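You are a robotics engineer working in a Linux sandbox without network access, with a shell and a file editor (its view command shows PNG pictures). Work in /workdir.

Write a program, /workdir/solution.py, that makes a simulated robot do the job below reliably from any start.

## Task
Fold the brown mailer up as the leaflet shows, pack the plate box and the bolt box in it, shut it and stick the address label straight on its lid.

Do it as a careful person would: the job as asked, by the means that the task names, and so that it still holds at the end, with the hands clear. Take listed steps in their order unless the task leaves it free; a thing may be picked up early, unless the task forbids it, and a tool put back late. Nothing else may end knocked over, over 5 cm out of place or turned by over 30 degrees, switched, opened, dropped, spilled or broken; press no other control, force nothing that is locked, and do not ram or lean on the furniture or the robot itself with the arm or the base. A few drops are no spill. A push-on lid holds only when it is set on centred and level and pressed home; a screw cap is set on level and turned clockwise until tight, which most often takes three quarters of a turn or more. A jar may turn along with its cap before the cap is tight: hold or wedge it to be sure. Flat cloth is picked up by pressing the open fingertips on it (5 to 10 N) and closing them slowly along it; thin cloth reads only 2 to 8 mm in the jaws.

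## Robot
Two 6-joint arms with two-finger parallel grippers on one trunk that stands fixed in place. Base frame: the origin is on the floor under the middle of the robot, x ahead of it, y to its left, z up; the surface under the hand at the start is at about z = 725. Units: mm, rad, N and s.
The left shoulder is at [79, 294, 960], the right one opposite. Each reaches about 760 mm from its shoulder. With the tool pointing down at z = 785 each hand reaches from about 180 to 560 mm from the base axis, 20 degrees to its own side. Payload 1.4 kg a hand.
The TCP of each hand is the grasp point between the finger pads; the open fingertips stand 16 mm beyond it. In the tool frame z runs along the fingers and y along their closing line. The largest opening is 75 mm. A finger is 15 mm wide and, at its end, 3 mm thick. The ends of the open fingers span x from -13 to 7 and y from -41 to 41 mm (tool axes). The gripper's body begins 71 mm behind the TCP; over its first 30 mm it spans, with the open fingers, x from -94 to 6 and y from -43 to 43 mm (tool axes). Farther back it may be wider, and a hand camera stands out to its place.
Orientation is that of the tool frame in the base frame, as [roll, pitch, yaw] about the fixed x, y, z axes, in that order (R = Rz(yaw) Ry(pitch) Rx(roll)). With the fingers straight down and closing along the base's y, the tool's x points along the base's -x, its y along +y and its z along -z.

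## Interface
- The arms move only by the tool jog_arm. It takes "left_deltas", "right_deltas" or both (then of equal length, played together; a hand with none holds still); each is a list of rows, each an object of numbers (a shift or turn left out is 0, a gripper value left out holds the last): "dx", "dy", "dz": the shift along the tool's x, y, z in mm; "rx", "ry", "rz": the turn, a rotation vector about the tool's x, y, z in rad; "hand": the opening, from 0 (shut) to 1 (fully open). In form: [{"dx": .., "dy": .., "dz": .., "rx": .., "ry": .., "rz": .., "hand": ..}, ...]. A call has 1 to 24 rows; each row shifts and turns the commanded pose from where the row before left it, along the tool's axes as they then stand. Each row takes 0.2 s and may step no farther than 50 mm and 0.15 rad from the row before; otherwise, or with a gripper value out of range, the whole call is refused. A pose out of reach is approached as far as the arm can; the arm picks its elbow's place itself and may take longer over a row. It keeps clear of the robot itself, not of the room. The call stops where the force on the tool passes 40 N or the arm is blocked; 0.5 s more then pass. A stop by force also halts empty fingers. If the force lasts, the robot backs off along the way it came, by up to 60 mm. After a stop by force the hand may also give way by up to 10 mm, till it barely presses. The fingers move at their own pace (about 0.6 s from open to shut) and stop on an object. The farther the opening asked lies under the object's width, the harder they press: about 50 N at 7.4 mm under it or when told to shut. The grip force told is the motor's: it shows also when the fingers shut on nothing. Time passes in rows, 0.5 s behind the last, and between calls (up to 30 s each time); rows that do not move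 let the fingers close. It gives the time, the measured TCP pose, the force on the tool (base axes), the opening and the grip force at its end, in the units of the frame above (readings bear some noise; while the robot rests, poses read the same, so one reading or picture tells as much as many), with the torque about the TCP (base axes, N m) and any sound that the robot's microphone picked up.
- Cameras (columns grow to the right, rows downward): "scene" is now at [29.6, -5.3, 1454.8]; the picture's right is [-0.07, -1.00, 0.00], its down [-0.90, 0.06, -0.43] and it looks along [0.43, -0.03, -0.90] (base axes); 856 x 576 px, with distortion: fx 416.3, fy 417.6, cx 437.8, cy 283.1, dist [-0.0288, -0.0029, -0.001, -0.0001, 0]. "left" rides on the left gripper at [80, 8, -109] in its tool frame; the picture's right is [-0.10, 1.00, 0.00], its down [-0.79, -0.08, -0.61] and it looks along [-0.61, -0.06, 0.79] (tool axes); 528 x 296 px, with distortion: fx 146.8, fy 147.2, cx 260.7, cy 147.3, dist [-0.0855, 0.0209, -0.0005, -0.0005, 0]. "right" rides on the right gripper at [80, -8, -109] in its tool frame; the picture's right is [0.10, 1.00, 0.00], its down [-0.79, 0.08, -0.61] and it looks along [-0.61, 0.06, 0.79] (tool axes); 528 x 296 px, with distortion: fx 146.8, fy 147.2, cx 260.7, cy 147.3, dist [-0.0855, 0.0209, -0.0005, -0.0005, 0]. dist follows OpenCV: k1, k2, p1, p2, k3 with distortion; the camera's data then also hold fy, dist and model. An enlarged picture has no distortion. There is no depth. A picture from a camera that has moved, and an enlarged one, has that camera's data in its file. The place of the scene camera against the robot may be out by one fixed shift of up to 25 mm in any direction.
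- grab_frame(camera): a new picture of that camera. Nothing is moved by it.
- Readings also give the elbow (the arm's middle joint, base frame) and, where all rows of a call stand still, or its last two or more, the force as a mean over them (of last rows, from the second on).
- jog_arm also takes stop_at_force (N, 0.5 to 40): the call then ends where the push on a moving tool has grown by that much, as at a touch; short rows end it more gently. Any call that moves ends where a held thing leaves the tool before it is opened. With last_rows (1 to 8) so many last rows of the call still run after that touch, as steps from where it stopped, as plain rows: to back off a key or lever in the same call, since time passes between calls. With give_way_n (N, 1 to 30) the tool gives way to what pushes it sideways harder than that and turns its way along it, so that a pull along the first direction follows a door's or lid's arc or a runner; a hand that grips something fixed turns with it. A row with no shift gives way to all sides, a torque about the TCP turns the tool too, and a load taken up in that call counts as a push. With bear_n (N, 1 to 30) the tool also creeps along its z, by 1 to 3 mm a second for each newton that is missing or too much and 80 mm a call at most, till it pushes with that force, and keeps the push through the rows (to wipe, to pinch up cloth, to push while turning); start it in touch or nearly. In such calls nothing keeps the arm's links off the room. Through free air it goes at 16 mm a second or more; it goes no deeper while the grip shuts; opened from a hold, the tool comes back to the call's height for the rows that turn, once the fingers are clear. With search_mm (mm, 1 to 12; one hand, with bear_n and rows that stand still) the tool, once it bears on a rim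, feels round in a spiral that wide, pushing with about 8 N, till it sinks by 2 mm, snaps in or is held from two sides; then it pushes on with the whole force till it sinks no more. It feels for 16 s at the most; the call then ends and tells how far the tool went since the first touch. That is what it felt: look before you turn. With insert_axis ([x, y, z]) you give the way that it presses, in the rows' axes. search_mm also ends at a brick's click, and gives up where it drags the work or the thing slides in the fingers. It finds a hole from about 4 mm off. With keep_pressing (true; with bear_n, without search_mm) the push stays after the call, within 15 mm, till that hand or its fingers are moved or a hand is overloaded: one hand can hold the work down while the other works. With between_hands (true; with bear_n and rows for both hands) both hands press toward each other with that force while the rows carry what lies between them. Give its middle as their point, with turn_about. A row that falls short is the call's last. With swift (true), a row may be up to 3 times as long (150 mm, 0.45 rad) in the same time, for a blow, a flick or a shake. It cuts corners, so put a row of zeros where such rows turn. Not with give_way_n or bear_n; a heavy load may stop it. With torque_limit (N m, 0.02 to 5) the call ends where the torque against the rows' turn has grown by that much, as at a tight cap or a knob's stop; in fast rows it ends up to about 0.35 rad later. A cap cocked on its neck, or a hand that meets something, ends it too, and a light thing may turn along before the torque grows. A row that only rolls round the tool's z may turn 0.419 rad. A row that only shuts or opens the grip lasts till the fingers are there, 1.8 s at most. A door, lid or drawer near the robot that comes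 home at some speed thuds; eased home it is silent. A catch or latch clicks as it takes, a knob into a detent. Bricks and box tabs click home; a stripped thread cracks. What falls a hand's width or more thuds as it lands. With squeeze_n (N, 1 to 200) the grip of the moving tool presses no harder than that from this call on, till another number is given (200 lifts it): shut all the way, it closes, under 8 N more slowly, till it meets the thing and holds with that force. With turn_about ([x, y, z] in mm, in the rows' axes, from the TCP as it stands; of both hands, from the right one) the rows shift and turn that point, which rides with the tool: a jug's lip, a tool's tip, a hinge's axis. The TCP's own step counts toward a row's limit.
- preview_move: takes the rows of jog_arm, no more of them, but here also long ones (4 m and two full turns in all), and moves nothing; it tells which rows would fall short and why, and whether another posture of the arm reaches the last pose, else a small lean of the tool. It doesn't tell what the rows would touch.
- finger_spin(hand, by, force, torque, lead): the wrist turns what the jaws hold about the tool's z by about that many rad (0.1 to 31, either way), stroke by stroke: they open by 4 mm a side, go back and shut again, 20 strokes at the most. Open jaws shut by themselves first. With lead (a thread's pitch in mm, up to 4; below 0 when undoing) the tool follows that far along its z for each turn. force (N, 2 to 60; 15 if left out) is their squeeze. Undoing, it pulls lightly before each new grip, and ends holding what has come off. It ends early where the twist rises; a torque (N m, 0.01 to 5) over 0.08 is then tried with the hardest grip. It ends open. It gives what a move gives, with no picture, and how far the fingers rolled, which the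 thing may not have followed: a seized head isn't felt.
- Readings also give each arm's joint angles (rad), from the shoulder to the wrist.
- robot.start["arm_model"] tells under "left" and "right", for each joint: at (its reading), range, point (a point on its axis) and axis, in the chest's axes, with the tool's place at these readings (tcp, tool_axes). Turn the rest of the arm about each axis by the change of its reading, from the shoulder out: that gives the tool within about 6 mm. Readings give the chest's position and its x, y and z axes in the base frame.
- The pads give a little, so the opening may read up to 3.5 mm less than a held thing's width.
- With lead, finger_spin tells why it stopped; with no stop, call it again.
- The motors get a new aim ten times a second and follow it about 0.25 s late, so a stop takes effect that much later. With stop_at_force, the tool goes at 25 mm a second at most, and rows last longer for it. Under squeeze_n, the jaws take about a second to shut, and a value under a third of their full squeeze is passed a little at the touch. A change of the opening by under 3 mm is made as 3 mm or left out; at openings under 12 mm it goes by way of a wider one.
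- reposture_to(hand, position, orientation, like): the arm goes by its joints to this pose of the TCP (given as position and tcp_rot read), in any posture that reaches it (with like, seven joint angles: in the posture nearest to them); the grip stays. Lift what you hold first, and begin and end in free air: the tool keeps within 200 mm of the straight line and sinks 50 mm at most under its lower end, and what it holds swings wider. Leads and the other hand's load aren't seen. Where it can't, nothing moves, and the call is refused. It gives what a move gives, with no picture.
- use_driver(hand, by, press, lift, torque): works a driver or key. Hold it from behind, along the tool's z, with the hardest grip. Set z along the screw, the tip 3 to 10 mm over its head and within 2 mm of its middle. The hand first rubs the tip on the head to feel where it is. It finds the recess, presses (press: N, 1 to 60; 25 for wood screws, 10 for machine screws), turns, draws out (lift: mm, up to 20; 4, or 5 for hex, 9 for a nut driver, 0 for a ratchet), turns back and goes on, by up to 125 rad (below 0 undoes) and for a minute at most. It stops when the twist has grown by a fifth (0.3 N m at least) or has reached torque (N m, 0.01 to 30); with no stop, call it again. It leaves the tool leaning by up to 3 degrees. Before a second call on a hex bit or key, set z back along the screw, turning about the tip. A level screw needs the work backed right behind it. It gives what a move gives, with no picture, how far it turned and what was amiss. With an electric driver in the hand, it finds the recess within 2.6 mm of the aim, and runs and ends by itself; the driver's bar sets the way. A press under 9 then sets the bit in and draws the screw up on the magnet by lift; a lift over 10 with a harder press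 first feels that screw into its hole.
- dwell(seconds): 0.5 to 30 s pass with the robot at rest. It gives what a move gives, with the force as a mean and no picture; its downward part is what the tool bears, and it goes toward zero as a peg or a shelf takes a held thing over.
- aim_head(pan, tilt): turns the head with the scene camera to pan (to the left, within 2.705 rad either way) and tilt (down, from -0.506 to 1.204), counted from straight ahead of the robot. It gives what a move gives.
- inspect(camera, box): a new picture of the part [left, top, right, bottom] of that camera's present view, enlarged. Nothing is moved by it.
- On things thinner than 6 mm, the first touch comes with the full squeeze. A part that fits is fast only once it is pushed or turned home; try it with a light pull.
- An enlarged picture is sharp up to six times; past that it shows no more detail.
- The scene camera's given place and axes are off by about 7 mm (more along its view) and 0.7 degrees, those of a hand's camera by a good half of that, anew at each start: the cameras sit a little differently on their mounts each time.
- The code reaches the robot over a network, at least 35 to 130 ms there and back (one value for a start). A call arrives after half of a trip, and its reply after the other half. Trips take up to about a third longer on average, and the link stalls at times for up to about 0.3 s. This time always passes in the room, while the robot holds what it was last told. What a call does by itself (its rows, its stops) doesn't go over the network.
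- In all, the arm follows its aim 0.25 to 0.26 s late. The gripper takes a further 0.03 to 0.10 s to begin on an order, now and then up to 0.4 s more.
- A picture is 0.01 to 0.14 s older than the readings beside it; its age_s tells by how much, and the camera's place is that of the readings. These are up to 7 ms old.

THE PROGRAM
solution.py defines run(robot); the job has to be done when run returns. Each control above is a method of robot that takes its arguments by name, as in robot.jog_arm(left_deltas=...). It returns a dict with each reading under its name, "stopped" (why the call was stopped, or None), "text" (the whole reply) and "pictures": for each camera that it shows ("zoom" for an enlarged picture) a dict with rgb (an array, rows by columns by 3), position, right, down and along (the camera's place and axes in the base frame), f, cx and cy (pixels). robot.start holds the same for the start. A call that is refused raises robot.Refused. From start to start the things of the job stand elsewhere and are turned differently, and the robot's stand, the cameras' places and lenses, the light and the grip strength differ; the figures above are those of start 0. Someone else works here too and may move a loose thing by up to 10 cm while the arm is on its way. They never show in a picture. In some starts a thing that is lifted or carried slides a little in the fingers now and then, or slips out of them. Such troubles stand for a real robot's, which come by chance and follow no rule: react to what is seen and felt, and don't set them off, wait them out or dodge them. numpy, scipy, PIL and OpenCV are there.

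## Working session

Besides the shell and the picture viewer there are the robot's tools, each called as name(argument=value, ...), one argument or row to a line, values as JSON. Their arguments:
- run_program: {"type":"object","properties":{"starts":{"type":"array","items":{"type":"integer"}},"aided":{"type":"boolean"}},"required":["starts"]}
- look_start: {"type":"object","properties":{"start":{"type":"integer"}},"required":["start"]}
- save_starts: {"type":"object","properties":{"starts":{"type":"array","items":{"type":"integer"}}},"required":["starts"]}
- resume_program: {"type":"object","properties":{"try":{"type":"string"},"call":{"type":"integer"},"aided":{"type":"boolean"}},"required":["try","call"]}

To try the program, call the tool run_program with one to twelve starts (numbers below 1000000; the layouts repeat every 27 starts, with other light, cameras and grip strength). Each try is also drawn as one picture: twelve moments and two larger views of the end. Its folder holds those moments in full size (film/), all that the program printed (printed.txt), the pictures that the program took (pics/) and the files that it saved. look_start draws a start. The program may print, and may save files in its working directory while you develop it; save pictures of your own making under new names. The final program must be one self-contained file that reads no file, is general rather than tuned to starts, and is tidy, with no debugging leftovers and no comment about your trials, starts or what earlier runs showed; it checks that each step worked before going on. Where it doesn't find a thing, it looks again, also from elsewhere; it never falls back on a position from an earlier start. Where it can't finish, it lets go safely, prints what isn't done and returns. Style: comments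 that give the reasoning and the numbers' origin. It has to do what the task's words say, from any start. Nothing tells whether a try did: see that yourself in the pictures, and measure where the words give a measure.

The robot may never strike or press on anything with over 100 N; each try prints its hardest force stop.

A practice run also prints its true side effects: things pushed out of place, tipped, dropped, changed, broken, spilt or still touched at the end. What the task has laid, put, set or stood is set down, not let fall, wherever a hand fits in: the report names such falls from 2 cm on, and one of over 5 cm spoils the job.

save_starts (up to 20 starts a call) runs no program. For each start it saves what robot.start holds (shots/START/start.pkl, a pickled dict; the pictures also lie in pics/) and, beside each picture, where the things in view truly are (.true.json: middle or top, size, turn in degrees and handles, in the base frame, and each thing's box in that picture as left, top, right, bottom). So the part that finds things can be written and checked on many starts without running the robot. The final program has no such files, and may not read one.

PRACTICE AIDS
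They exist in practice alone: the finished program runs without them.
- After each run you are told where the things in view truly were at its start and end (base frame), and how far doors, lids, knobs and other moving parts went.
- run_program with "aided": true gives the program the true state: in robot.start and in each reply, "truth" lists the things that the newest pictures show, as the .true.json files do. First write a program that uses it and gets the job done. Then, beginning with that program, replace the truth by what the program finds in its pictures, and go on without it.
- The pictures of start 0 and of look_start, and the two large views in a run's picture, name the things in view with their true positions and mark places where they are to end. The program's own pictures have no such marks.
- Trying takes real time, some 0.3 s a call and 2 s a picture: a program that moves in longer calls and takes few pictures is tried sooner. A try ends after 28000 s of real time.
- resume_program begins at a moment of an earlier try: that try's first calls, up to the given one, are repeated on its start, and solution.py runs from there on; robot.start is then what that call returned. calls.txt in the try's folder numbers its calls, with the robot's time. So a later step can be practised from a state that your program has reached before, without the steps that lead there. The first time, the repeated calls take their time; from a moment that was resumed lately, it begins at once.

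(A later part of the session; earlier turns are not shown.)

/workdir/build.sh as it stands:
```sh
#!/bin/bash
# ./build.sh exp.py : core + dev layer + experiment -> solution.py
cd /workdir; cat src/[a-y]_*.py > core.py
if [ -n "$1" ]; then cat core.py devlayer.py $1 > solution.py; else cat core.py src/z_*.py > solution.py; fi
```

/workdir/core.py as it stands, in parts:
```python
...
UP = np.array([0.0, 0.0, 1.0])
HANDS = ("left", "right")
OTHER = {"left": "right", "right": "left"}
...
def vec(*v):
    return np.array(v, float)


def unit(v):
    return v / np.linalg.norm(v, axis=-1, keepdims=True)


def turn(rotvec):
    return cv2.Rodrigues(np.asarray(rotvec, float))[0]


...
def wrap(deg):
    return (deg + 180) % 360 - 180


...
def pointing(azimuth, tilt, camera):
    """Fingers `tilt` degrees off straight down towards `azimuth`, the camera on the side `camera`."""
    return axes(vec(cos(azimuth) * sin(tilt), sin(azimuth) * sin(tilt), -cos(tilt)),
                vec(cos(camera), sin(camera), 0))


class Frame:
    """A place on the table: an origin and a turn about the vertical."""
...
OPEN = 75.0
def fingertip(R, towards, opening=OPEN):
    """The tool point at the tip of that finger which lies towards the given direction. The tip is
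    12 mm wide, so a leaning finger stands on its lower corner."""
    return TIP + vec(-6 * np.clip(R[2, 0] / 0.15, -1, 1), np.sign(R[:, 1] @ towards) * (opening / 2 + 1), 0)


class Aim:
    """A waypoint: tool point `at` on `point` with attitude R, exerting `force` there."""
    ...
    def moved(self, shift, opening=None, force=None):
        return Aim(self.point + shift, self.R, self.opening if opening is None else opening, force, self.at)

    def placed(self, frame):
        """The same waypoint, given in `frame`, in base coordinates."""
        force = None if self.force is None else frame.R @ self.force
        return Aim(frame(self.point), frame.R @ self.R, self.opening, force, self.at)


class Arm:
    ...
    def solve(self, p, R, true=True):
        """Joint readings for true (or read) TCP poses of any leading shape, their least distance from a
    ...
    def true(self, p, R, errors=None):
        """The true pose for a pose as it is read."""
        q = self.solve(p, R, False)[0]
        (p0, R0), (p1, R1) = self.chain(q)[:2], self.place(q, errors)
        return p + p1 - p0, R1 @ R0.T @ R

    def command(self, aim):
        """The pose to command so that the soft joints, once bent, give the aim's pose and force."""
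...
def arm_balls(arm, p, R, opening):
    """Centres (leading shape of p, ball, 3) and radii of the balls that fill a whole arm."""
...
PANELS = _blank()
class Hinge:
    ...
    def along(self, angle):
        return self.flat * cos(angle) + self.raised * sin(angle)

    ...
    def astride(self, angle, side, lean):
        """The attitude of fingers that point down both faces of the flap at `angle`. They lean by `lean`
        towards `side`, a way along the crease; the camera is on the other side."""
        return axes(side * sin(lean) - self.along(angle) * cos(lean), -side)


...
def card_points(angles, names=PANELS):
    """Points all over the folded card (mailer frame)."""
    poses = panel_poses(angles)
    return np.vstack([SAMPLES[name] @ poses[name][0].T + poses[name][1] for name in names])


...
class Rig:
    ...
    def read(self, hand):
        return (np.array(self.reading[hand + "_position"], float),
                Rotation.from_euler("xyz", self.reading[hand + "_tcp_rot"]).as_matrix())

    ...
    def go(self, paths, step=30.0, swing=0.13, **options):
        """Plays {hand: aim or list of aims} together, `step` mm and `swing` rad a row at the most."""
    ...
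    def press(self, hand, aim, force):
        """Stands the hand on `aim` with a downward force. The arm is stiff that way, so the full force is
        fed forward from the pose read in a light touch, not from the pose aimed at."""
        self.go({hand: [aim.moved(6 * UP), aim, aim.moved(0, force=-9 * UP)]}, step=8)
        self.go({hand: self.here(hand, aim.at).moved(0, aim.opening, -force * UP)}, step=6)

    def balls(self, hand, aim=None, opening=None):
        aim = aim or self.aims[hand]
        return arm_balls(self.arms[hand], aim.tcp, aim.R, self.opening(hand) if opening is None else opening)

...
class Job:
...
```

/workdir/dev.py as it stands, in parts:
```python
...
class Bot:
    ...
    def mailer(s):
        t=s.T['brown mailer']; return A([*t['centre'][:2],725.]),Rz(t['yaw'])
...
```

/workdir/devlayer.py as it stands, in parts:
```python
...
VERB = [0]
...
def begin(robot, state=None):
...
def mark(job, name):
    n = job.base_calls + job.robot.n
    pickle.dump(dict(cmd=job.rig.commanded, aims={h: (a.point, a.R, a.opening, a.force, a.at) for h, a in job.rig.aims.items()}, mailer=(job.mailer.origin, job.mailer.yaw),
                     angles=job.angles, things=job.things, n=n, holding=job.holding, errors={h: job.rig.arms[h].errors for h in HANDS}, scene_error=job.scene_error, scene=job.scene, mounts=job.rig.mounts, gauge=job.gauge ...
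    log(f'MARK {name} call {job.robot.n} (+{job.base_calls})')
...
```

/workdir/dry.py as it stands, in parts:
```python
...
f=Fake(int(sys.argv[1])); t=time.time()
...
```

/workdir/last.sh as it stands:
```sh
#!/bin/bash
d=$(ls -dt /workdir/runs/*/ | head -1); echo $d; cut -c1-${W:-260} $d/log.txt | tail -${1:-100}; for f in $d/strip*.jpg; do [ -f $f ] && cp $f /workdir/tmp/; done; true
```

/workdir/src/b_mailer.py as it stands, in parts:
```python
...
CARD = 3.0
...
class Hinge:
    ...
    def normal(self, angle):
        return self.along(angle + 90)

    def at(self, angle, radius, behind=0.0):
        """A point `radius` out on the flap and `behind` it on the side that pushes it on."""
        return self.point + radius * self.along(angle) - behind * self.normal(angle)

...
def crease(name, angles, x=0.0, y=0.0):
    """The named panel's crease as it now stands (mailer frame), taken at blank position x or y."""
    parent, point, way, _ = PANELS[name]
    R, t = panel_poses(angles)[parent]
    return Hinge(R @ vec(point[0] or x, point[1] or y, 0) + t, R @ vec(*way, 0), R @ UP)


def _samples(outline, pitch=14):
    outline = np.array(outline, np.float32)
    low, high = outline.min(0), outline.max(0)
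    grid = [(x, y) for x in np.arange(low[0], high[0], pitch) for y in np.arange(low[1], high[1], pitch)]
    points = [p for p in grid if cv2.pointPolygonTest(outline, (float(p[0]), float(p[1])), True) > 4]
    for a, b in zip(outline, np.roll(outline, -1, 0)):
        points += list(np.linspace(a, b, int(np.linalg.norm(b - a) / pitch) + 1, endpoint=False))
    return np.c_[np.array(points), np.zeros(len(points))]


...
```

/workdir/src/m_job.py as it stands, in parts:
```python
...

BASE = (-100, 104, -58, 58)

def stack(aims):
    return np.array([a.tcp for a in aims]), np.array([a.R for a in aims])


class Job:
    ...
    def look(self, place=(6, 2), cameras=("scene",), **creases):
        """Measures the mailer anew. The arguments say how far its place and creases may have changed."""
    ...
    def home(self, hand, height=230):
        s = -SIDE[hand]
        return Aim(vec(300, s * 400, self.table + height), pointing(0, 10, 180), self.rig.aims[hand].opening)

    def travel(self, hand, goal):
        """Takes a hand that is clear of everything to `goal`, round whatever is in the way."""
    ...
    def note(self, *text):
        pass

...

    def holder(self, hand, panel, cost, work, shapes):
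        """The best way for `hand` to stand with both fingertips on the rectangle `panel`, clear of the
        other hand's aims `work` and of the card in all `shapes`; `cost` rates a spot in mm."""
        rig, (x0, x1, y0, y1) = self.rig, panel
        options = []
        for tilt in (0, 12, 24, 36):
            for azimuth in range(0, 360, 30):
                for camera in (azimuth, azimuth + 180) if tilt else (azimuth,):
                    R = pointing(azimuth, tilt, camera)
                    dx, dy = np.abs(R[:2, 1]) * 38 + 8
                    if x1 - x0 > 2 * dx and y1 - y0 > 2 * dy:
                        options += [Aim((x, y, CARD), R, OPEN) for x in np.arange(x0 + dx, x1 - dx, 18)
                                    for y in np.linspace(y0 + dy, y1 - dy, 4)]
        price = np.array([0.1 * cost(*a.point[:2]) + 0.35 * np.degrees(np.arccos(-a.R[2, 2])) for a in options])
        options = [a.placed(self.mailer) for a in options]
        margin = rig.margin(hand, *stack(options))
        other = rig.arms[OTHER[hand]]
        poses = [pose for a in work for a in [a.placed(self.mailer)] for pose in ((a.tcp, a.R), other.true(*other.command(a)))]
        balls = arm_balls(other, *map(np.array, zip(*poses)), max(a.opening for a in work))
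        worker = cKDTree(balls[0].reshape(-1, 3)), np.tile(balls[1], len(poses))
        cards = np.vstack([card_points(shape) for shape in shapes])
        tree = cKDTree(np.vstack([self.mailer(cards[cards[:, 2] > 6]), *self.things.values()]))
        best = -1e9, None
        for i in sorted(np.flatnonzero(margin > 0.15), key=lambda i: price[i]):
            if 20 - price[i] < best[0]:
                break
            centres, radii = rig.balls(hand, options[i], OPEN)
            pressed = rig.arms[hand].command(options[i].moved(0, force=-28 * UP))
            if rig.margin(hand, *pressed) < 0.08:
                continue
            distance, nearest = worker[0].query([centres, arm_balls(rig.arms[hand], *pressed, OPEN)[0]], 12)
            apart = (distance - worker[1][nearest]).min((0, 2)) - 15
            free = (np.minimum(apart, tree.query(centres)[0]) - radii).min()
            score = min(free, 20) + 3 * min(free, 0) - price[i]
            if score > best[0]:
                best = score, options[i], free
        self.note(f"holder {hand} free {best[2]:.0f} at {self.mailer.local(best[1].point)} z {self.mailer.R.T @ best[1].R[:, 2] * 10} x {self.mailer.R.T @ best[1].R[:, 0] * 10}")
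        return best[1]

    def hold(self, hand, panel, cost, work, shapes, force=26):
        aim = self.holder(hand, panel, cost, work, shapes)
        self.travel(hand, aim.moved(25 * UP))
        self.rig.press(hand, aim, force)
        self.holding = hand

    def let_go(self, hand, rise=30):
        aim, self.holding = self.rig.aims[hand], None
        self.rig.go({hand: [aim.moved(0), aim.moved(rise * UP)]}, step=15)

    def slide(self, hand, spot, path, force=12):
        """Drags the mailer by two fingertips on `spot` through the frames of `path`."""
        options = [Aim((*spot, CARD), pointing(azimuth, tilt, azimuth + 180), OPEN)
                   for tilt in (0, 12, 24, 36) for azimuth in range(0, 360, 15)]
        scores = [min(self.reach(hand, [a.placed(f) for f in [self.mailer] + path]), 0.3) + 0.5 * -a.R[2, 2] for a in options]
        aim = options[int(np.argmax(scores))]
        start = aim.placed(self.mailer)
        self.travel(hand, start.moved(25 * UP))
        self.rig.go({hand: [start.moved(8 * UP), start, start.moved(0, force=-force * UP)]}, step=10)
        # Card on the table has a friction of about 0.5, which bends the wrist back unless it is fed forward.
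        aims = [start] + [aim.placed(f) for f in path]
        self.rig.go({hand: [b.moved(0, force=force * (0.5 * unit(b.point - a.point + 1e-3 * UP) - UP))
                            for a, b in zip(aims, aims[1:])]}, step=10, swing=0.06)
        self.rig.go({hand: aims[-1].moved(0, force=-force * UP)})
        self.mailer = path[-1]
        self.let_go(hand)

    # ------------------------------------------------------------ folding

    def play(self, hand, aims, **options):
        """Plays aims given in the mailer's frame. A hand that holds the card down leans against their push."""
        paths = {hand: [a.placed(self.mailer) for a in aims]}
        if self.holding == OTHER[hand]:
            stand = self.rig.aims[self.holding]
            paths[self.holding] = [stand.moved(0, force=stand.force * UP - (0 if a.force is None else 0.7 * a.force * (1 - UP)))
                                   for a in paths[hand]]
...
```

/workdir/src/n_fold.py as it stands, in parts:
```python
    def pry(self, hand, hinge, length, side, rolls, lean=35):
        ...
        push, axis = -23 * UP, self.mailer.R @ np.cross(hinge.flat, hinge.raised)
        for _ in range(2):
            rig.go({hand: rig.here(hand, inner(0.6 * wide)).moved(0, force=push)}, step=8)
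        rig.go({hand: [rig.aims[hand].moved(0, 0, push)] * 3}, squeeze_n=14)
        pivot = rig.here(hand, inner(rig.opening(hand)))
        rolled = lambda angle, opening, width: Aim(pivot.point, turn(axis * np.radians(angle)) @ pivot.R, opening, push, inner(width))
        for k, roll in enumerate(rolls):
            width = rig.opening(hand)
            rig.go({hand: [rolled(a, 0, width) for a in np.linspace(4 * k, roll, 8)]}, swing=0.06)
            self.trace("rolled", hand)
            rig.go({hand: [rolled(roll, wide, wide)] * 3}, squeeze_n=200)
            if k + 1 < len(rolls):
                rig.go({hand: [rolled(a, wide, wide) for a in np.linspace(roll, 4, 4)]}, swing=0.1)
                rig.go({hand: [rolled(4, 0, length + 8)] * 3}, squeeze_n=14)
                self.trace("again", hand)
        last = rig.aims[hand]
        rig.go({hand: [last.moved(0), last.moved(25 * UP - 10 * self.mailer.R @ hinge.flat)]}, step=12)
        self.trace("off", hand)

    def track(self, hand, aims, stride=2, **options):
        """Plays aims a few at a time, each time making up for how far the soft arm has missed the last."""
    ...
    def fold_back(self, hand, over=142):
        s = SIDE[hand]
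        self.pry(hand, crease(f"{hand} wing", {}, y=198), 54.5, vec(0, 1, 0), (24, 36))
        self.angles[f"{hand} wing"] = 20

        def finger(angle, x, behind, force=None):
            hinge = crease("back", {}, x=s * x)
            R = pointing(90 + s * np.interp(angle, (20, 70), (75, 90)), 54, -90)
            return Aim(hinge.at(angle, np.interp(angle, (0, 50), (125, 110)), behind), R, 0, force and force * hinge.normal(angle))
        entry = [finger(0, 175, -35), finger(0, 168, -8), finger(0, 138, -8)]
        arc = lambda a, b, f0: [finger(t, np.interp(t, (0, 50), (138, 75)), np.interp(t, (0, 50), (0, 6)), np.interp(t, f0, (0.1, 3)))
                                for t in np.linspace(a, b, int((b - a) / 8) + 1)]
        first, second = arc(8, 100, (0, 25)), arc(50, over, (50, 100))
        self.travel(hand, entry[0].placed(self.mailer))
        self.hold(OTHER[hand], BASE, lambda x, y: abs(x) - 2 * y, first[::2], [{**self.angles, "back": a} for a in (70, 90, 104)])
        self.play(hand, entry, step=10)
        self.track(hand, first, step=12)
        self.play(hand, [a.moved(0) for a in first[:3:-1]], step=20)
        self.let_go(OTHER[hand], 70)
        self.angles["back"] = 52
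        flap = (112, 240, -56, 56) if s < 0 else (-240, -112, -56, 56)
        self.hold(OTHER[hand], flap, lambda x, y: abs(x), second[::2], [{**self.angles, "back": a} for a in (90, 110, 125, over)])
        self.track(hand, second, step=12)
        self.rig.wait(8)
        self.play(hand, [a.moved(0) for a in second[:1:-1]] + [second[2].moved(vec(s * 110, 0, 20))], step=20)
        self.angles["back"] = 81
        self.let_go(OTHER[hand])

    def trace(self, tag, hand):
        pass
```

```bash
cd /workdir; W=200 ./last.sh | grep -v "travel"
```

```text
/workdir/runs/053_start10/
SNAP 0 145s rolled w64 F[ 0. -3. 25.]: front=26 | [416.0, 15.0, 726.0] yaw -90 tilt 0
SNAP 1 149s again w64 F[ 1.  1. 22.]: front=8 | [415.0, 15.0, 727.0] yaw -90 tilt 0
SNAP 2 151s rolled w59 F[-1. -2. 23.]: front=49 | [415.0, 15.0, 727.0] yaw -90 tilt 0
SNAP 3 156s off w75 F[ 1.  0. -2.]: front=19 | [415.0, 15.0, 727.0] yaw -90 tilt 0
   holder right free 18 at [36.  8.  3.] z [  0.   0. -10.] x [ -0. -10.   0.]
SNAP 4 174s miss [-0.  1. -2.] bias [-0.  1. -2.] w40 F[-2. -4. -1.]: front=40 | [415.0, 15.0, 726.0] yaw -90 tilt 0
SNAP 5 176s miss [-2. -7. -5.] bias [-1. -4. -5.] w40 F[-2. -6.  0.]: front=64 | [415.0, 15.0, 726.0] yaw -90 tilt 0
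SNAP 6 177s miss [-1. -3. -1.] bias [-2. -6. -5.] w40 F[-2. -7.  1.]: front=78 | [415.0, 15.0, 726.0] yaw -90 tilt 0
SNAP 7 178s miss [-1. -5.  0.] bias [ -3. -10.  -5.] w40 F[-0. -5.  1.]: front=96 | [415.0, 15.0, 726.0] yaw -90 tilt 0
SNAP 8 180s miss [-1. -1.  1.] bias [ -4. -10.  -4.] w40 F[ 0. -7.  1.]: front=109 | [415.0, 15.0, 726.0] yaw -90 tilt 0
SNAP 9 181s miss [-1.  1.  1.] bias [ -4. -10.  -3.] w40 F[ 0. -5.  2.]: front=124 | [415.0, 15.0, 726.0] yaw -90 tilt 0
SNAP 10 182s miss [-1.  5. -2.] bias [-5. -6. -4.] w40 F[ 0. -4.  5.]: front=135 | [415.0, 15.0, 726.0] yaw -90 tilt 0
   look share 0.89 moved [-1. -1.] -0.2 front=79~0.4
      true | err [-5.  6.] 0.8 at [415.0, 15.0, 726.0]
MARK front call 43 (+70)
SNAP 12 225s rolled w60 F[-0. -2. 24.]: Lwing=26 | [415.0, 17.0, 727.0] yaw -90 tilt 0
SNAP 13 229s again w61 F[-0. -1. 24.]: Lwing=7 | [415.0, 17.0, 727.0] yaw -90 tilt 0
SNAP 14 232s rolled w50 F[-3.  0. 22.]: Lwing=38 | [415.0, 17.0, 727.0] yaw -90 tilt 0
SNAP 15 238s off w69 F[ 3.  4. -0.]: Lwing=12 | [415.0, 16.0, 727.0] yaw -90 tilt 0
   holder right free -0 at [ 31. -31.   3.] z [ 3.  5. -8.] x [-4. -7. -6.]
SNAP 16 261s miss [10. -5. -1.] bias [ 7. -4. -1.] w0 F[-3.  4. -1.]: Lwing=47 back=2 front=58 | [414.0, 17.0, 726.0] yaw -90 tilt 0
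SNAP 17 262s miss [-11.  11.  -4.] bias [-1.  4. -4.] w0 F[ 0. -2. -0.]: Lwing=40 front=58 | [414.0, 17.0, 726.0] yaw -90 tilt 0
SNAP 18 264s miss [-3.  7. -2.] bias [-3.  9. -5.] w0 F[ 0. -4.  0.]: Lwing=40 front=58 | [414.0, 17.0, 726.0] yaw -90 tilt 0
SNAP 19 265s miss [0. 2. 3.] bias [-3. 11. -3.] w0 F[-0.  1. -1.]: Lwing=40 front=58 | [414.0, 17.0, 726.0] yaw -90 tilt 0
SNAP 20 267s miss [0. 5. 3.] bias [-3. 14. -1.] w0 F[-1.  4. -1.]: Lwing=40 front=58 | [414.0, 17.0, 726.0] yaw -90 tilt 0
SNAP 21 268s miss [2. 2. 6.] bias [-2. 15.  3.] w0 F[-0. -1.  0.]: Lwing=40 front=58 | [414.0, 17.0, 726.0] yaw -90 tilt 0
   holder right free 25 at [210. -10.   3.] z [-4.  0. -9.] x [-9.  0.  4.]
SNAP 22 285s miss [1. 0. 0.] bias [1. 0. 0.] w0 F[ 0.  2. -1.]: Lwing=40 | [414.0, 17.0, 727.0] yaw -90 tilt 0
SNAP 23 287s miss [-1.  7. -0.] bias [-0.  5.  0.] w0 F[-1.  4. -1.]: Lwing=40 | [414.0, 17.0, 727.0] yaw -90 tilt 0
SNAP 24 288s miss [-1.  7.  3.] bias [-1. 10.  2.] w0 F[-0.  3. -0.]: Lwing=40 | [414.0, 17.0, 727.0] yaw -90 tilt 0
SNAP 25 290s miss [0. 6. 5.] bias [-0. 14.  5.] w0 F[-1.  2.  0.]: front=64 | [414.0, 17.0, 727.0] yaw -90 tilt 0
SNAP 26 291s miss [3. 1. 4.] bias [ 2. 15.  9.] w0 F[-1.  1.  0.]: front=64 | [414.0, 17.0, 727.0] yaw -90 tilt 0
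SNAP 27 293s miss [ 3. -3.  3.] bias [ 4. 14. 11.] w0 F[-0.  2. -0.]: front=64 | [414.0, 17.0, 727.0] yaw -90 tilt 0
   look share 0.29 moved [-1. -2.] 0.1 front=79~0.9 back=76~1.9 lid=11~2.4 left wing=18~11.2
      true | err [-5.  6.] 0.8 at [414.0, 16.0, 727.0]
MARK back call 101 (+70)
```

View /workdir/tmp/strip1.jpg

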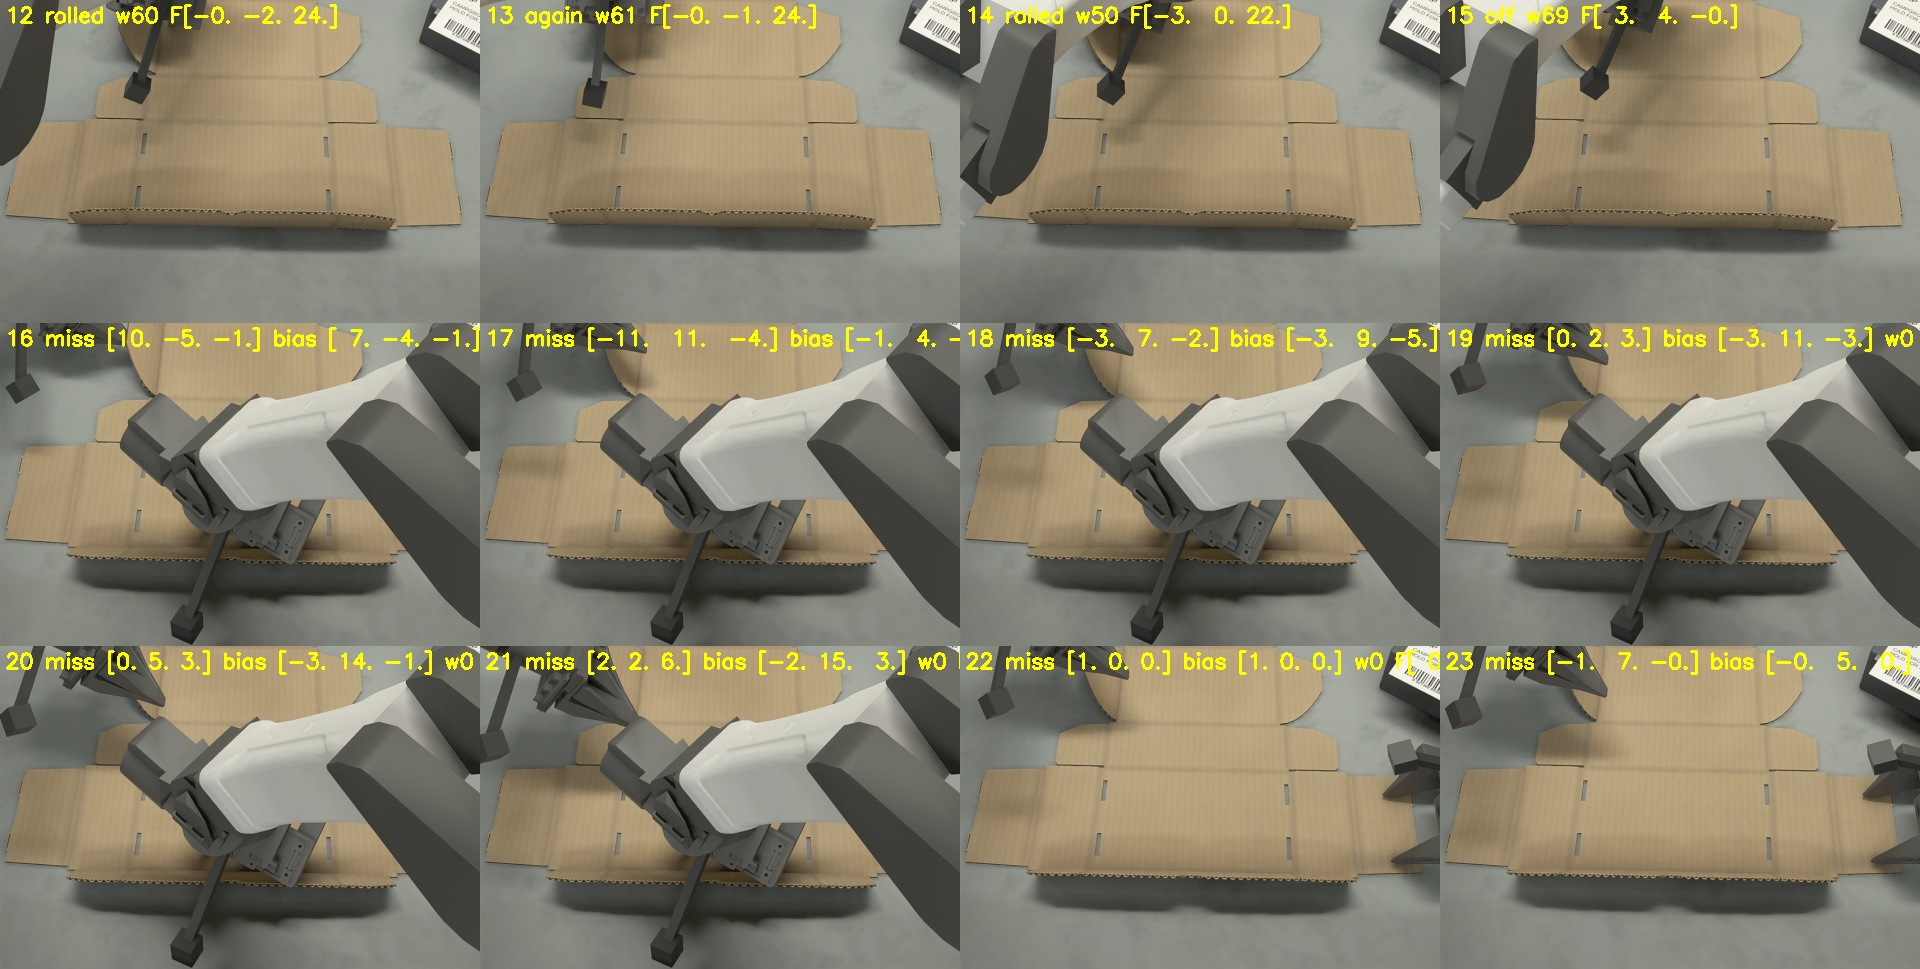

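```bash
cd /workdir; python3 - <<'E'
s=open('/workdir/src/b_mailer.py').read()
s=s.replace("pitch=14","pitch=8").replace("True) > 4]","True) > 3]")
open('/workdir/src/b_mailer.py','w').write(s)
s=open('/workdir/src/m_job.py').read()
s=s.replace("np.abs(R[:2, 1]) * 38 + 8","np.abs(R[:2, 1]) * STANCE / 2 + 8").replace("Aim((x, y, CARD), R, OPEN) for x","Aim((x, y, CARD), R, STANCE) for x").replace("np.linspace(y0 + dy, y1 - dy, 4)","np.linspace(y0 + dy, y1 - dy, 5)")
s=s.replace("rig.balls(hand, options[i], OPEN)","rig.balls(hand, options[i], STANCE)").replace("*pressed, OPEN)","*pressed, STANCE)").replace("3 * min(free, 0)","5 * min(free - 7, 0)")
s=s.replace("BASE = (-100, 104, -58, 58)","BASE = (-100, 100, -58, 58)\nSTANCE = 62.0")
open('/workdir/src/m_job.py','w').write(s)
s=open('/workdir/src/n_fold.py').read()
s=s.replace("np.linspace(4 * k, roll, 8)","np.linspace(k, roll, 8)").replace("np.linspace(roll, 4, 4)","np.linspace(roll, 1, 4)").replace("rolled(4, 0, length + 8)","rolled(1, 0, length + 8)")
s=s.replace("(24, 36))","(26, 44))")
i=s.index("        def finger(angle, x"); j=s.index("        self.let_go(OTHER[hand], 70)")
s=s[:i]+'''        def fork(angle, x, behind, force=0.0):
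            hinge = crease("back", {}, x=s * x)
            R = turn(vec(np.radians(0.65 * angle), 0, 0)) @ pointing(90 + s * np.interp(angle, (10, 60), (78, 90)), 66, -90)
            return Aim(hinge.at(angle, np.interp(angle, (0, 50), (128, 112)), behind), R, 60, force * hinge.normal(angle), fingertip(R, -UP, 60))

        def finger(angle):
            hinge = crease("back", {}, x=s * 70)
            return Aim(hinge.at(angle, 110, 6), pointing(90 + s * 90, 56, -90), 0, np.interp(angle, (45, 90), (0, 3)) * hinge.normal(angle))
        entry = [fork(0, 175, -30), fork(0, 166, -4), fork(0, 126, -4)]
        first = [fork(a, np.interp(a, (0, 30), (126, 75)), np.interp(a, (0, 30), (0, 3)), np.interp(a, (0, 20), (0.5, 2.8))) for a in (4, 9, 15, 22, 30, 40, 50, 60, 72, 84)]
        second = [finger(a) for a in np.linspace(42, over, 14)]
        self.travel(hand, entry[0].placed(self.mailer))
        self.hold(OTHER[hand], BASE, lambda x, y: abs(x) - 2 * y, first[::2] + first[-1:], [{**self.angles, "back": a} for a in (70, 88)])
        self.play(hand, entry, step=10)
        self.trace("entered", hand)
        self.track(hand, first, step=12)
        self.play(hand, [a.moved(0) for a in first[:4:-1]] + [first[5].moved(vec(s * 110, 0, 15))], step=20)
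'''+s[j:]
s=s.replace('''        self.angles["back"] = 52
''','''        self.angles["back"] = 43
        self.travel(hand, second[0].moved(vec(s * 110, 15, -15)).placed(self.mailer))
''').replace('''        self.track(hand, second, step=12)
''','''        self.play(hand, [second[0].moved(vec(0, 15, -15))], step=15)
        self.trace("under", hand)
        self.track(hand, second, step=12)
''')
open('/workdir/src/n_fold.py','w').write(s)
E
cat > exp.py <<'E'
@guarded
def run(robot):
    job = begin(robot, '/workdir/runs/053_start10/front.pkl'); rig = job.rig; VERB[0] = 0
    job.fold_back('left')
    for h in HANDS: job.travel(h, job.home(h))
    job.look(back=10, lid=8, left_wing=15)
    mark(job, 'back')
E
./build.sh exp.py; python3 dry.py 10 'WARN|holder|attempt [0-9][0-9]'
```

```text
WARN pry:994 left margin -0.02 cmd 0.16 gap 418
   travel left attempt 119 free 11 need 19
WARN travel:890 left margin 0.01 cmd 0.11 gap 381
   holder right free 14 at [ 29. -25.   3.] z [ 0.  4. -9.] x [-0. -9. -4.]
WARN fold_back:1055 left margin 0.01 cmd 0.13 gap 215
WARN travel:890 left margin -0.76 cmd -0.64 gap 196
   holder right free 21 at [201. -32.   3.] z [ -1.  -2. -10.] x [-5. -8.  2.]
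WARN fold_back:1064 left margin -0.29 cmd -0.17 gap 275
WARN track:1010 left margin 0.06 cmd 0.16 gap 267
WARN fold_back:1068 left margin 0.01 cmd 0.11 gap 230
dry ok 41 calls 122 s; cpu 2.5
```

```bash
cd /workdir; python3 - <<'E'
s=open('/workdir/src/m_job.py').read()
i=s.index("    def holder("); j=s.index("    def let_go")
s=s[:i]+'''    def holder(self, hand, panel, cost, work=(), shapes=(), frames=()):
        """The best way for `hand` to stand with both fingertips on the rectangle `panel` (mailer frame). It
        keeps clear of the other hand's aims `work` and of the card as it is and in all `shapes`, and stays
        within reach if the mailer goes to `frames`. `cost` rates a spot in mm."""
        rig, (x0, x1, y0, y1) = self.rig, panel
        options = []
        for tilt in (0, 12, 24, 36):
            for azimuth in range(0, 360, 30):
                for camera in (azimuth, azimuth + 180) if tilt else (azimuth,):
                    R = pointing(azimuth, tilt, camera)
                    dx, dy = np.abs(R[:2, 1]) * STANCE / 2 + 8
                    if x1 - x0 > 2 * dx and y1 - y0 > 2 * dy:
                        options += [Aim((x, y, CARD), R, STANCE) for x in np.arange(x0 + dx, x1 - dx, 18)
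                                    for y in np.linspace(y0 + dy, y1 - dy, 5)]
        price = np.array([0.1 * cost(*a.point[:2]) + 0.35 * np.degrees(np.arccos(-a.R[2, 2])) for a in options])
        tcp, R = stack(options)
        margin = np.min([rig.margin(hand, f(tcp), f.R @ R) for f in (self.mailer, *frames)], 0)
        other, work = rig.arms[OTHER[hand]], [a.placed(self.mailer) for a in work] + [rig.aims[OTHER[hand]]]
        poses = [pose for a in work for pose in ((a.tcp, a.R), other.true(*other.command(a)))]
        balls = arm_balls(other, *map(np.array, zip(*poses)), max(a.opening or 0 for a in work))
        worker = cKDTree(balls[0].reshape(-1, 3)), np.tile(balls[1], len(poses))
        cards = np.vstack([card_points(shape) for shape in (self.angles, *shapes)])
        tree = cKDTree(np.vstack([self.mailer(cards[cards[:, 2] > 10]), *self.things.values()]))
        best = -1e9, None
        for i in sorted(np.flatnonzero(margin > 0.15), key=lambda i: price[i]):
            if 20 - price[i] < best[0]:
                break
            aim = options[i].placed(self.mailer)
            centres, radii = rig.balls(hand, aim, STANCE)
            pressed = rig.arms[hand].command(aim.moved(0, force=-26 * UP))
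            if rig.margin(hand, *pressed) < 0.08:
                continue
            distance, nearest = worker[0].query([centres, arm_balls(rig.arms[hand], *pressed, STANCE)[0]], 12)
            apart = (distance - worker[1][nearest]).min((0, 2)) - 15
            free = (np.minimum(apart, tree.query(centres)[0]) - radii).min()
            score = min(free, 20) + 5 * min(free - 7, 0) - price[i]
            if score > best[0]:
                best = score, options[i], free
        self.note(f"holder {hand} free {best[2]:.0f} at {best[1].point} z {best[1].R[:, 2] * 10} x {best[1].R[:, 0] * 10}")
        return best[1]

    def hold(self, hand, stand, force=26):
        aim = stand.placed(self.mailer)
        self.travel(hand, aim.moved(25 * UP))
        self.rig.press(hand, aim, force)
        self.holding = hand

'''+s[j:]
i=s.index("    def slide("); j=s.index("    # ------------------------------------------------------------ folding")
s=s[:i]+'''    def slide(self, hand, goal, panel=BASE, force=13):
        """Drags the mailer to the frame `goal` by two fingertips."""
        shift, spin = goal.origin - self.mailer.origin, wrap(goal.yaw - self.mailer.yaw)
        frames = [Frame(self.mailer.origin + shift * t, self.mailer.yaw + spin * t) for t in np.linspace(0, 1, 7)]
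        stand = self.holder(hand, panel, lambda x, y: np.hypot(x, y - 30), frames=frames)
        self.hold(hand, stand, force)
        # The card's friction on the table, about 0.35, bends the wrist back unless it is fed forward.
        aims = [stand.placed(frame) for frame in frames]
        self.rig.go({hand: [b.moved(0, force=force * (0.45 * unit(b.point - a.point + 1e-3 * UP) - UP))
                            for a, b in zip(aims, aims[1:])]}, step=10, swing=0.06)
        self.rig.go({hand: aims[-1].moved(0, force=-force * UP)})
        self.mailer = goal
        self.let_go(hand)

'''+s[j:]
open('/workdir/src/m_job.py','w').write(s)
s=open('/workdir/src/n_fold.py').read()
import re
s=re.sub(r"self.hold\(OTHER\[hand\], (.*)\)\n", r"self.hold(OTHER[hand], self.holder(OTHER[hand], \1))\n", s)
s=s.replace("pointing(90 + s * 90, 56, -90)","pointing(90 + s * np.interp(angle, (40, 80), (82, 90)), 56, -90)")
open('/workdir/src/n_fold.py','w').write(s)
E
cat > exp.py <<'E'
@guarded
def run(robot):
    job = begin(robot, '/workdir/runs/053_start10/front.pkl'); rig = job.rig; VERB[0] = 0
    job.slide('right', Frame(vec(372, 20, 725), -90)); job.travel('right', job.home('right')); job.look(place=(12, 4)); mark(job, 'near')
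    job.fold_back('left')
    for h in HANDS: job.travel(h, job.home(h))
    job.look(back=10, lid=8, left_wing=15)
    mark(job, 'back')
E
./build.sh exp.py; python3 dry.py 10 'WARN|holder|attempt [0-9][0-9]'
```

```text
   holder right free 68 at [ 7. 34.  3.] z [ -0.  -0. -10.] x [-5. -9.  0.]
WARN travel:890 right margin 0.16 cmd 0.06 gap 295
   holder right free 8 at [ 25. -17.   3.] z [-2.  4. -9.] x [ 5. -8. -4.]
   holder right free 21 at [201. -32.   3.] z [ -1.  -2. -10.] x [-5. -8.  2.]
dry ok 49 calls 137 s; cpu 2.8
```

resume_program(
  try="053_start10",
  call=113,
  aided=true,
)

```text
start 10: the program ran to its end; ended at 337 s after 71 calls; force stops 0; side effects: none; picture: runs/054_start10/film.png
truly, at the start (base frame, mm): brown mailer middle [394.0, 21.0, 726.0], turned -90.0 degrees; plate box middle [336.0, 366.0, 735.0], turned -179.0 degrees; brown mailer inside top [398.0, 21.0, 728.0], turned -90.0 degrees; bolt box middle [536.0, 351.0, 734.0], turned 176.0 degrees; address label middle [570.0, -256.0, 800.0], turned -124.0 degrees; brown mailer left inner wall middle [394.0, 230.0, 726.0], turned to 0.0 degrees (shut 90.0, open 0.0); brown mailer left wall top middle [394.0, 196.0, 726.0], turned to 0.0 degrees (shut 90.0, open 0.0); brown mailer left outer wall middle [394.0, 161.0, 726.0], turned to 0.0 degrees (shut 90.0, open 0.0); brown mailer right front ear middle [302.0, -111.0, 726.0], turned to -0.0 degrees (shut 90.0, open 0.0); brown mailer front wall middle [301.0, 21.0, 726.0], turned to 0.0 degrees (shut 90.0, open 0.0); brown mailer left front ear middle [302.0, 153.0, 726.0], turned to -0.0 degrees (shut 90.0, open 0.0); brown mailer left back ear middle [486.0, 153.0, 726.0], turned to 0.0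 degrees (shut 90.0, open 0.0); brown mailer right outer wall middle [394.0, -119.0, 726.0], turned to 0.0 degrees (shut 90.0, open 0.0); brown mailer right wall top middle [393.0, -154.0, 726.0], turned to 0.0 degrees (shut 90.0, open 0.0); brown mailer right inner wall middle [393.0, -188.0, 726.0], turned to 0.0 degrees (shut 90.0, open 0.0); brown mailer right back ear middle [485.0, -112.0, 726.0], turned to 0.0 degrees (shut 90.0, open 0.0)
truly, at the end (base frame, mm): brown mailer middle [387.0, 13.0, 727.0], turned -93.0 degrees; plate box middle [336.0, 366.0, 735.0], turned -179.0 degrees; brown mailer inside top [391.0, 13.0, 728.0], turned -93.0 degrees; bolt box middle [536.0, 351.0, 734.0], turned 176.0 degrees; address label middle [570.0, -256.0, 800.0], turned -124.0 degrees; brown mailer left inner wall middle [397.0, 222.0, 727.0], turned to -0.0 degrees (shut 90.0, open 0.0); brown mailer left front ear middle [326.0, 148.0, 756.0], turned to -1.3 degrees (shut 90.0, open 0.0); brown mailer right inner wall middle [378.0, -196.0, 727.0], turned to 0.0 degrees (shut 90.0, open 0.0); brown mailer left wall top middle [395.0, 188.0, 727.0], turned to -0.0 degrees (shut 90.0, open 0.0); brown mailer right wall top middle [379.0, -162.0, 727.0], turned to 0.0 degrees (shut 90.0, open 0.0); brown mailer left outer wall middle [394.0, 153.0, 727.0], turned to 0.0 degrees (shut 90.0, open 0.0); brown mailer right front ear middle [314.0, -116.0, 756.0], turned to -1.3 degrees (shut 90.0, open 0.0); brown mailer right outer wall middle [381.0, -127.0, 727.0], turned to -0.0 degrees (shut 90.0, open 0.0); brown mailer left back ear middle [485.0, 141.0, 727.0], turned to 0.1 degrees (shut 90.0, open 0.0); label feeder middle [608.0, -281.0, 762.0], turned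 -124.0 degrees; brown mailer right back ear middle [473.0, -123.0, 727.0], turned to 0.0 degrees (shut 90.0, open 0.0)
truly, parts that move: brown mailer left inner wall turns from 90 (shut) to 0 (open) degrees: 0 at the start, 0 to 0 on the way, -0 at the end; brown mailer left wall top turns from 90 (shut) to 0 (open) degrees: 0 at the start, 0 to 0 on the way, -0 at the end; brown mailer left outer wall turns from 90 (shut) to 0 (open) degrees: 0 at the start, 0 to 0 on the way, 0 at the end; brown mailer right front ear turns from 90 (shut) to 0 (open) degrees: -0 at the start, -1.6 to -0 on the way, -1.3 at the end; brown mailer front wall turns from 90 (shut) to 0 (open) degrees: 0 at the start, 0 to 135.1 on the way, 79.3 at the end; brown mailer left front ear turns from 90 (shut) to 0 (open) degrees: -0 at the start, -1.6 to -0 on the way, -1.3 at the end; brown mailer left back ear turns from 90 (shut) to 0 (open) degrees: 0 at the start, 0 to 0.1 on the way, 0.1 at the end; brown mailer right outer wall turns from 90 (shut) to 0 (open) degrees: 0 at the start, 0 to 0 on the way, -0 at the end
```

```bash
cd /workdir; W=200 ./last.sh | grep -v "travel"
```

```text
/workdir/runs/054_start10/
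   holder right free 68 at [ 7. 34.  3.] z [ -0.  -0. -10.] x [-5. -9.  0.]
   look share 0.88 moved [0. 8.] -0.6 front=79~0.3
      true | err [-6.  6.] 0.4 at [386.0, 14.0, 727.0]
MARK near call 8 (+113)
SNAP 1 244s rolled w56 F[-2. -1. 24.]: Lwing=27 | [386.0, 15.0, 727.0] yaw -91 tilt 0
SNAP 2 248s again w57 F[ 0. -2. 23.]: Lwing=8 | [386.0, 16.0, 727.0] yaw -91 tilt 0
SNAP 3 251s rolled w50 F[-1. -1. 25.]: Lwing=50 | [386.0, 15.0, 727.0] yaw -91 tilt 0
SNAP 4 256s off w69 F[1. 0. 0.]: Lwing=21 | [386.0, 15.0, 727.0] yaw -91 tilt 0
   holder right free 8 at [ 25. -17.   3.] z [-2.  4. -9.] x [ 5. -8. -4.]
SNAP 5 277s entered w60 F[-1.  2.  0.]: Lwing=21 front=79 | [386.0, 15.0, 726.0] yaw -91 tilt 0
SNAP 6 278s miss [ 8. -1.  1.] bias [ 6. -1.  1.] w60 F[-2.  2. -1.]: Lwing=29 back=3 front=79 | [386.0, 15.0, 726.0] yaw -91 tilt 0
SNAP 7 280s miss [15. -9.  2.] bias [16. -7.  2.] w60 F[-4.  0. -2.]: Lwing=49 back=10 front=79 lid=5 | [387.0, 14.0, 726.0] yaw -92 tilt 0
SNAP 8 282s miss [-22.  14.  -7.] bias [ 0.  2. -3.] w60 F[ 0.  0. -1.]: Lwing=45 front=79 | [387.0, 13.0, 726.0] yaw -93 tilt 0
SNAP 9 284s miss [-6. 11.  3.] bias [-4. 10. -1.] w60 F[-0.  1. -2.]: Lwing=45 front=79 | [387.0, 13.0, 726.0] yaw -93 tilt 0
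SNAP 10 286s miss [-2.  7.  8.] bias [-5. 15.  5.] w60 F[ 1.  2. -1.]: front=79 | [387.0, 13.0, 726.0] yaw -93 tilt 0
   holder right free 21 at [201. -32.   3.] z [ -1.  -2. -10.] x [-5. -8.  2.]
SNAP 11 305s under w0 F[ 0. -3.  0.]: Lwing=45 | [387.0, 13.0, 727.0] yaw -93 tilt 0
SNAP 12 306s miss [1. 3. 3.] bias [1. 2. 2.] w0 F[-0. -3.  1.]: Lwing=45 | [387.0, 13.0, 727.0] yaw -93 tilt 0
SNAP 13 308s miss [-1.  3. -2.] bias [-0.  4.  1.] w0 F[ 0.  2. -1.]: Lwing=45 | [387.0, 13.0, 727.0] yaw -93 tilt 0
SNAP 14 309s miss [-1.  8.  1.] bias [-1.  9.  2.] w0 F[ 0. -2. -0.]: Lwing=45 | [387.0, 13.0, 727.0] yaw -93 tilt 0
SNAP 15 311s miss [-1.  6.  3.] bias [-1. 14.  3.] w0 F[-0.  1.  0.]: front=79 | [387.0, 13.0, 727.0] yaw -93 tilt 0
SNAP 16 312s miss [1. 2. 3.] bias [-0. 15.  5.] w0 F[-0.  1. -1.]: front=79 | [387.0, 13.0, 727.0] yaw -93 tilt 0
SNAP 17 314s miss [3. 0. 4.] bias [ 2. 15.  8.] w0 F[-1.  1. -0.]: front=79 | [387.0, 13.0, 727.0] yaw -93 tilt 0
SNAP 18 315s miss [ 2. -3.  3.] bias [ 4. 13. 10.] w0 F[-0.  1.  0.]: front=79 | [387.0, 13.0, 727.0] yaw -93 tilt 0
   look share 0.54 moved [1. 2.] -1.4 front=79~0.3 back=75~2.3 lid=9~3.0 left wing=20~14.9
      true | err [-5.  6.] 0.9 at [387.0, 13.0, 727.0]
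MARK back call 71 (+113)
```

```bash
cd /workdir; ./last.sh 0; python3 -c "
import cv2
im=cv2.imread('tmp/strip0.jpg'); cv2.imwrite('tmp/a.jpg', im[323:])"
```

```text
/workdir/runs/054_start10/
```

View /workdir/tmp/a.jpg

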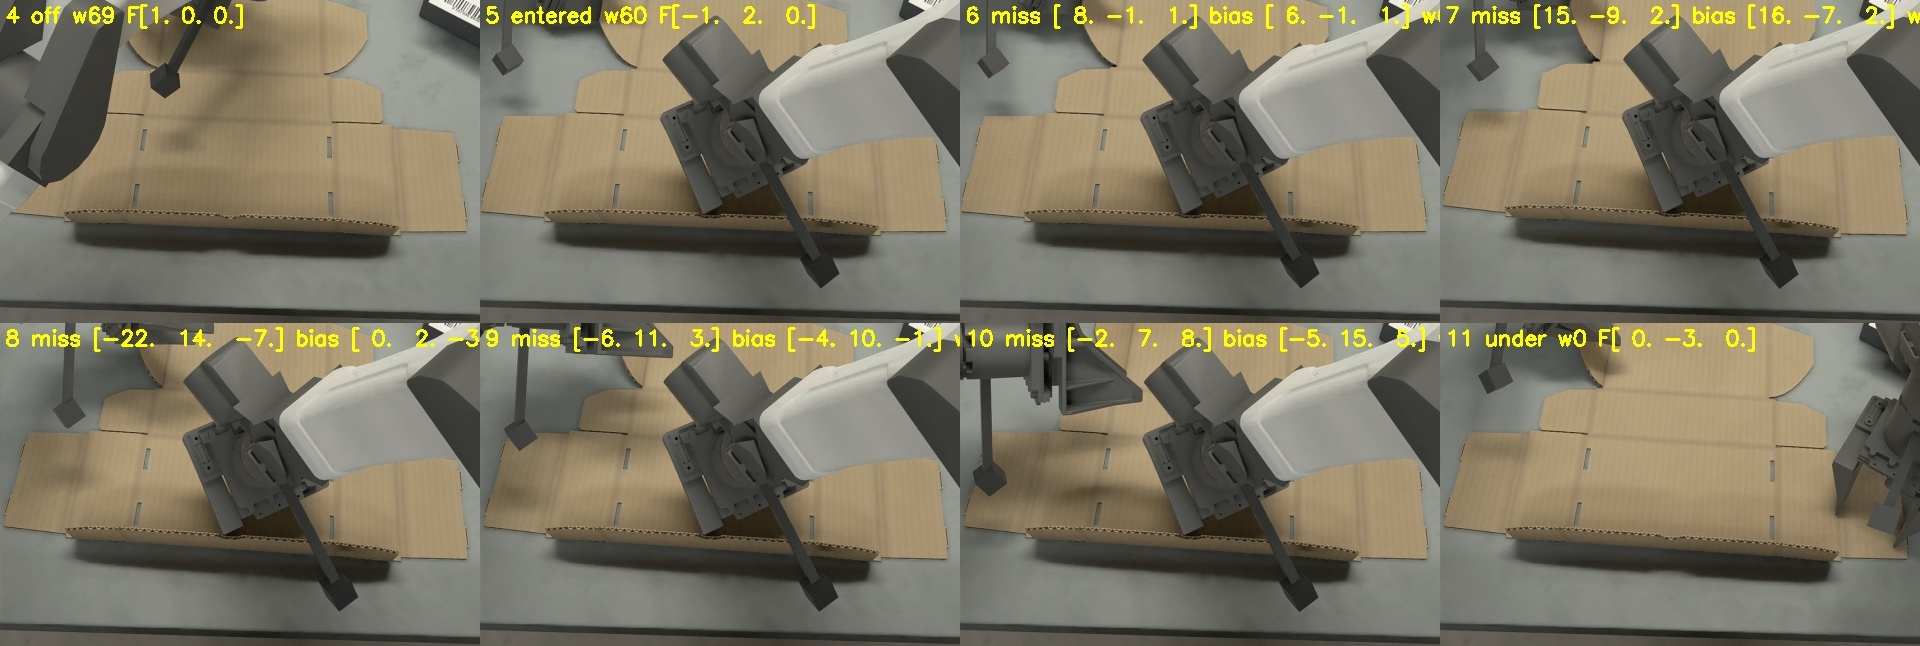

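```bash
cd /workdir
cat > t4.py <<'E'
import pickle, numpy as np
exec(open('core.py').read())
class Rb: start=pickle.load(open('shots/10/start.pkl','rb'))
job=Job(Rb); rig=job.rig; h='left'; s=-1
def lim(h,p,R):
    arm=rig.arms[h]; q,m,_=arm.solve(p,R); d=np.minimum(q-arm.range[:,0],arm.range[:,1]-q); mm=rig.margin(h,p,R)
    return '%5.2f%s'%(mm,'B' if mm<m-1e-6 else ('E' if m<d.min()-1e-6 else str(d.argmin()+1)))
if __name__=='__main__':
 for cy in (20,-80,100):
  job.mailer=F=Frame(vec(380,cy,725),-90); print('cy',cy)
  for th in (0,20,45,65,85,105,125,140):
    out=[]
    for lean in (20,10,0,-10,-20,-30,-40):
        ang={'back':th,'left wing':24,'front':80}
        hg=crease('left wing',ang,y=190); side=crease('back',{}).along(th)
        a=Aim(hg.at(24,24),hg.astride(24,side,lean),0).placed(F)
        c,r=rig.balls(h,a,0); tree=cKDTree(F(card_points(ang,[n for n in PANELS if n not in('left wing','lid')])))
        out.append(lim(h,a.tcp,a.R)+'%4.0f'%(np.minimum(tree.query(c)[0],c[:,2]-725)-r).min())
    print('%4d'%th,*out,sep=' |')
E
python3 t4.py
```

```text
cy 20
   0 | 0.495   8 | 0.415   9 |-0.79E   9 |-2.30E   3 |-3.70E  -4 |-4.93E -19 |-5.98E -35
  20 | 0.495  27 | 0.405  42 | 0.385  52 |-0.50E  52 |-1.75E  46 |-2.89E  40 |-3.90E  22
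  45 | 0.124  15 | 0.405  35 | 0.385  57 | 0.425  52 | 0.515  46 |-0.05E  40 |-0.90E  22
  65 |-0.474  -0 | 0.044  21 | 0.375  46 | 0.425  52 | 0.525  46 | 0.645  40 | 0.654  22
  85 |-1.034 -16 |-0.634   3 | 0.014  27 | 0.435  52 | 0.545  46 | 0.685  40 | 0.835  22
 105 |-1.514 -34 |-1.264 -18 |-0.794   4 |-0.164  27 | 0.323  46 | 0.383  40 | 0.473  22
 125 |-1.864 -74 |-1.724 -40 |-1.444 -24 |-1.084  -6 |-0.704  15 |-0.314  38 | 0.063  22
 140 |-1.164-110 |-1.954 -88 |-1.744 -52 |-1.494 -32 |-1.314 -16 |-1.184   1 |-1.014  16
cy -80
   0 | 0.645   8 | 0.515   9 |-0.34E   9 |-1.84E   3 |-3.50E  -4 |-5.04E -12 |-6.35E -21
  20 | 0.685  27 | 0.565  42 | 0.475  52 |-0.12E  52 |-1.49E  46 |-2.87E  40 |-4.14E  22
  45 | 0.144  15 | 0.544  35 | 0.555  57 | 0.535  52 | 0.565  46 |-0.01E  40 |-1.05E  22
  65 |-0.324  -0 | 0.064  21 | 0.544  46 | 0.625  52 | 0.665  46 | 0.735  40 | 0.814  22
  85 |-0.774 -16 |-0.434   3 | 0.014  27 | 0.494  52 | 0.773  46 | 0.875  40 | 0.985  22
 105 |-1.154 -34 |-0.914 -18 |-0.574   4 |-0.154  27 | 0.294  46 | 0.483  40 | 0.603  22
 125 |-1.424 -59 |-1.274 -39 |-1.074 -24 |-0.834  -6 |-0.544  15 |-0.174  38 | 0.234  22
 140 |-1.564-101 |-1.424 -66 |-1.294 -45 |-1.164 -32 |-1.024 -16 |-0.824   1 |-0.524  16
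cy 100
   0 | 0.405   8 |-0.08E   9 |-1.52E   9 |-2.87E   3 |-4.05E  -6 |-5.09E -23 |-5.99E -37
  20 | 0.345  27 | 0.325  42 | 0.07E  52 |-1.14E  52 |-2.20E  46 |-3.14E  40 |-3.99E  22
  45 | 0.194  15 | 0.235  35 | 0.285  57 | 0.385  52 | 0.254  46 |-0.37E  40 |-1.06E  22
  65 |-0.634  -0 | 0.114  21 | 0.205  46 | 0.325  52 | 0.465  46 | 0.615  40 | 0.444  22
  85 |-1.344 -16 |-0.994   3 | 0.125  27 | 0.245  52 | 0.405  46 | 0.575  40 | 0.745  22
 105 |-1.384 -34 |-1.764 -18 |-1.324   4 | 0.145  27 | 0.315  46 | 0.453  40 | 0.503  22
 125 |-1.054 -71 |-1.014 -45 |-1.084 -24 |-1.564  -6 |-0.404  15 | 0.073  38 | 0.043  22
 140 |-0.894-100 |-0.834 -81 |-0.814 -62 |-2.224 -44 |-1.514 -16 |-1.094   1 |-1.004  16
```

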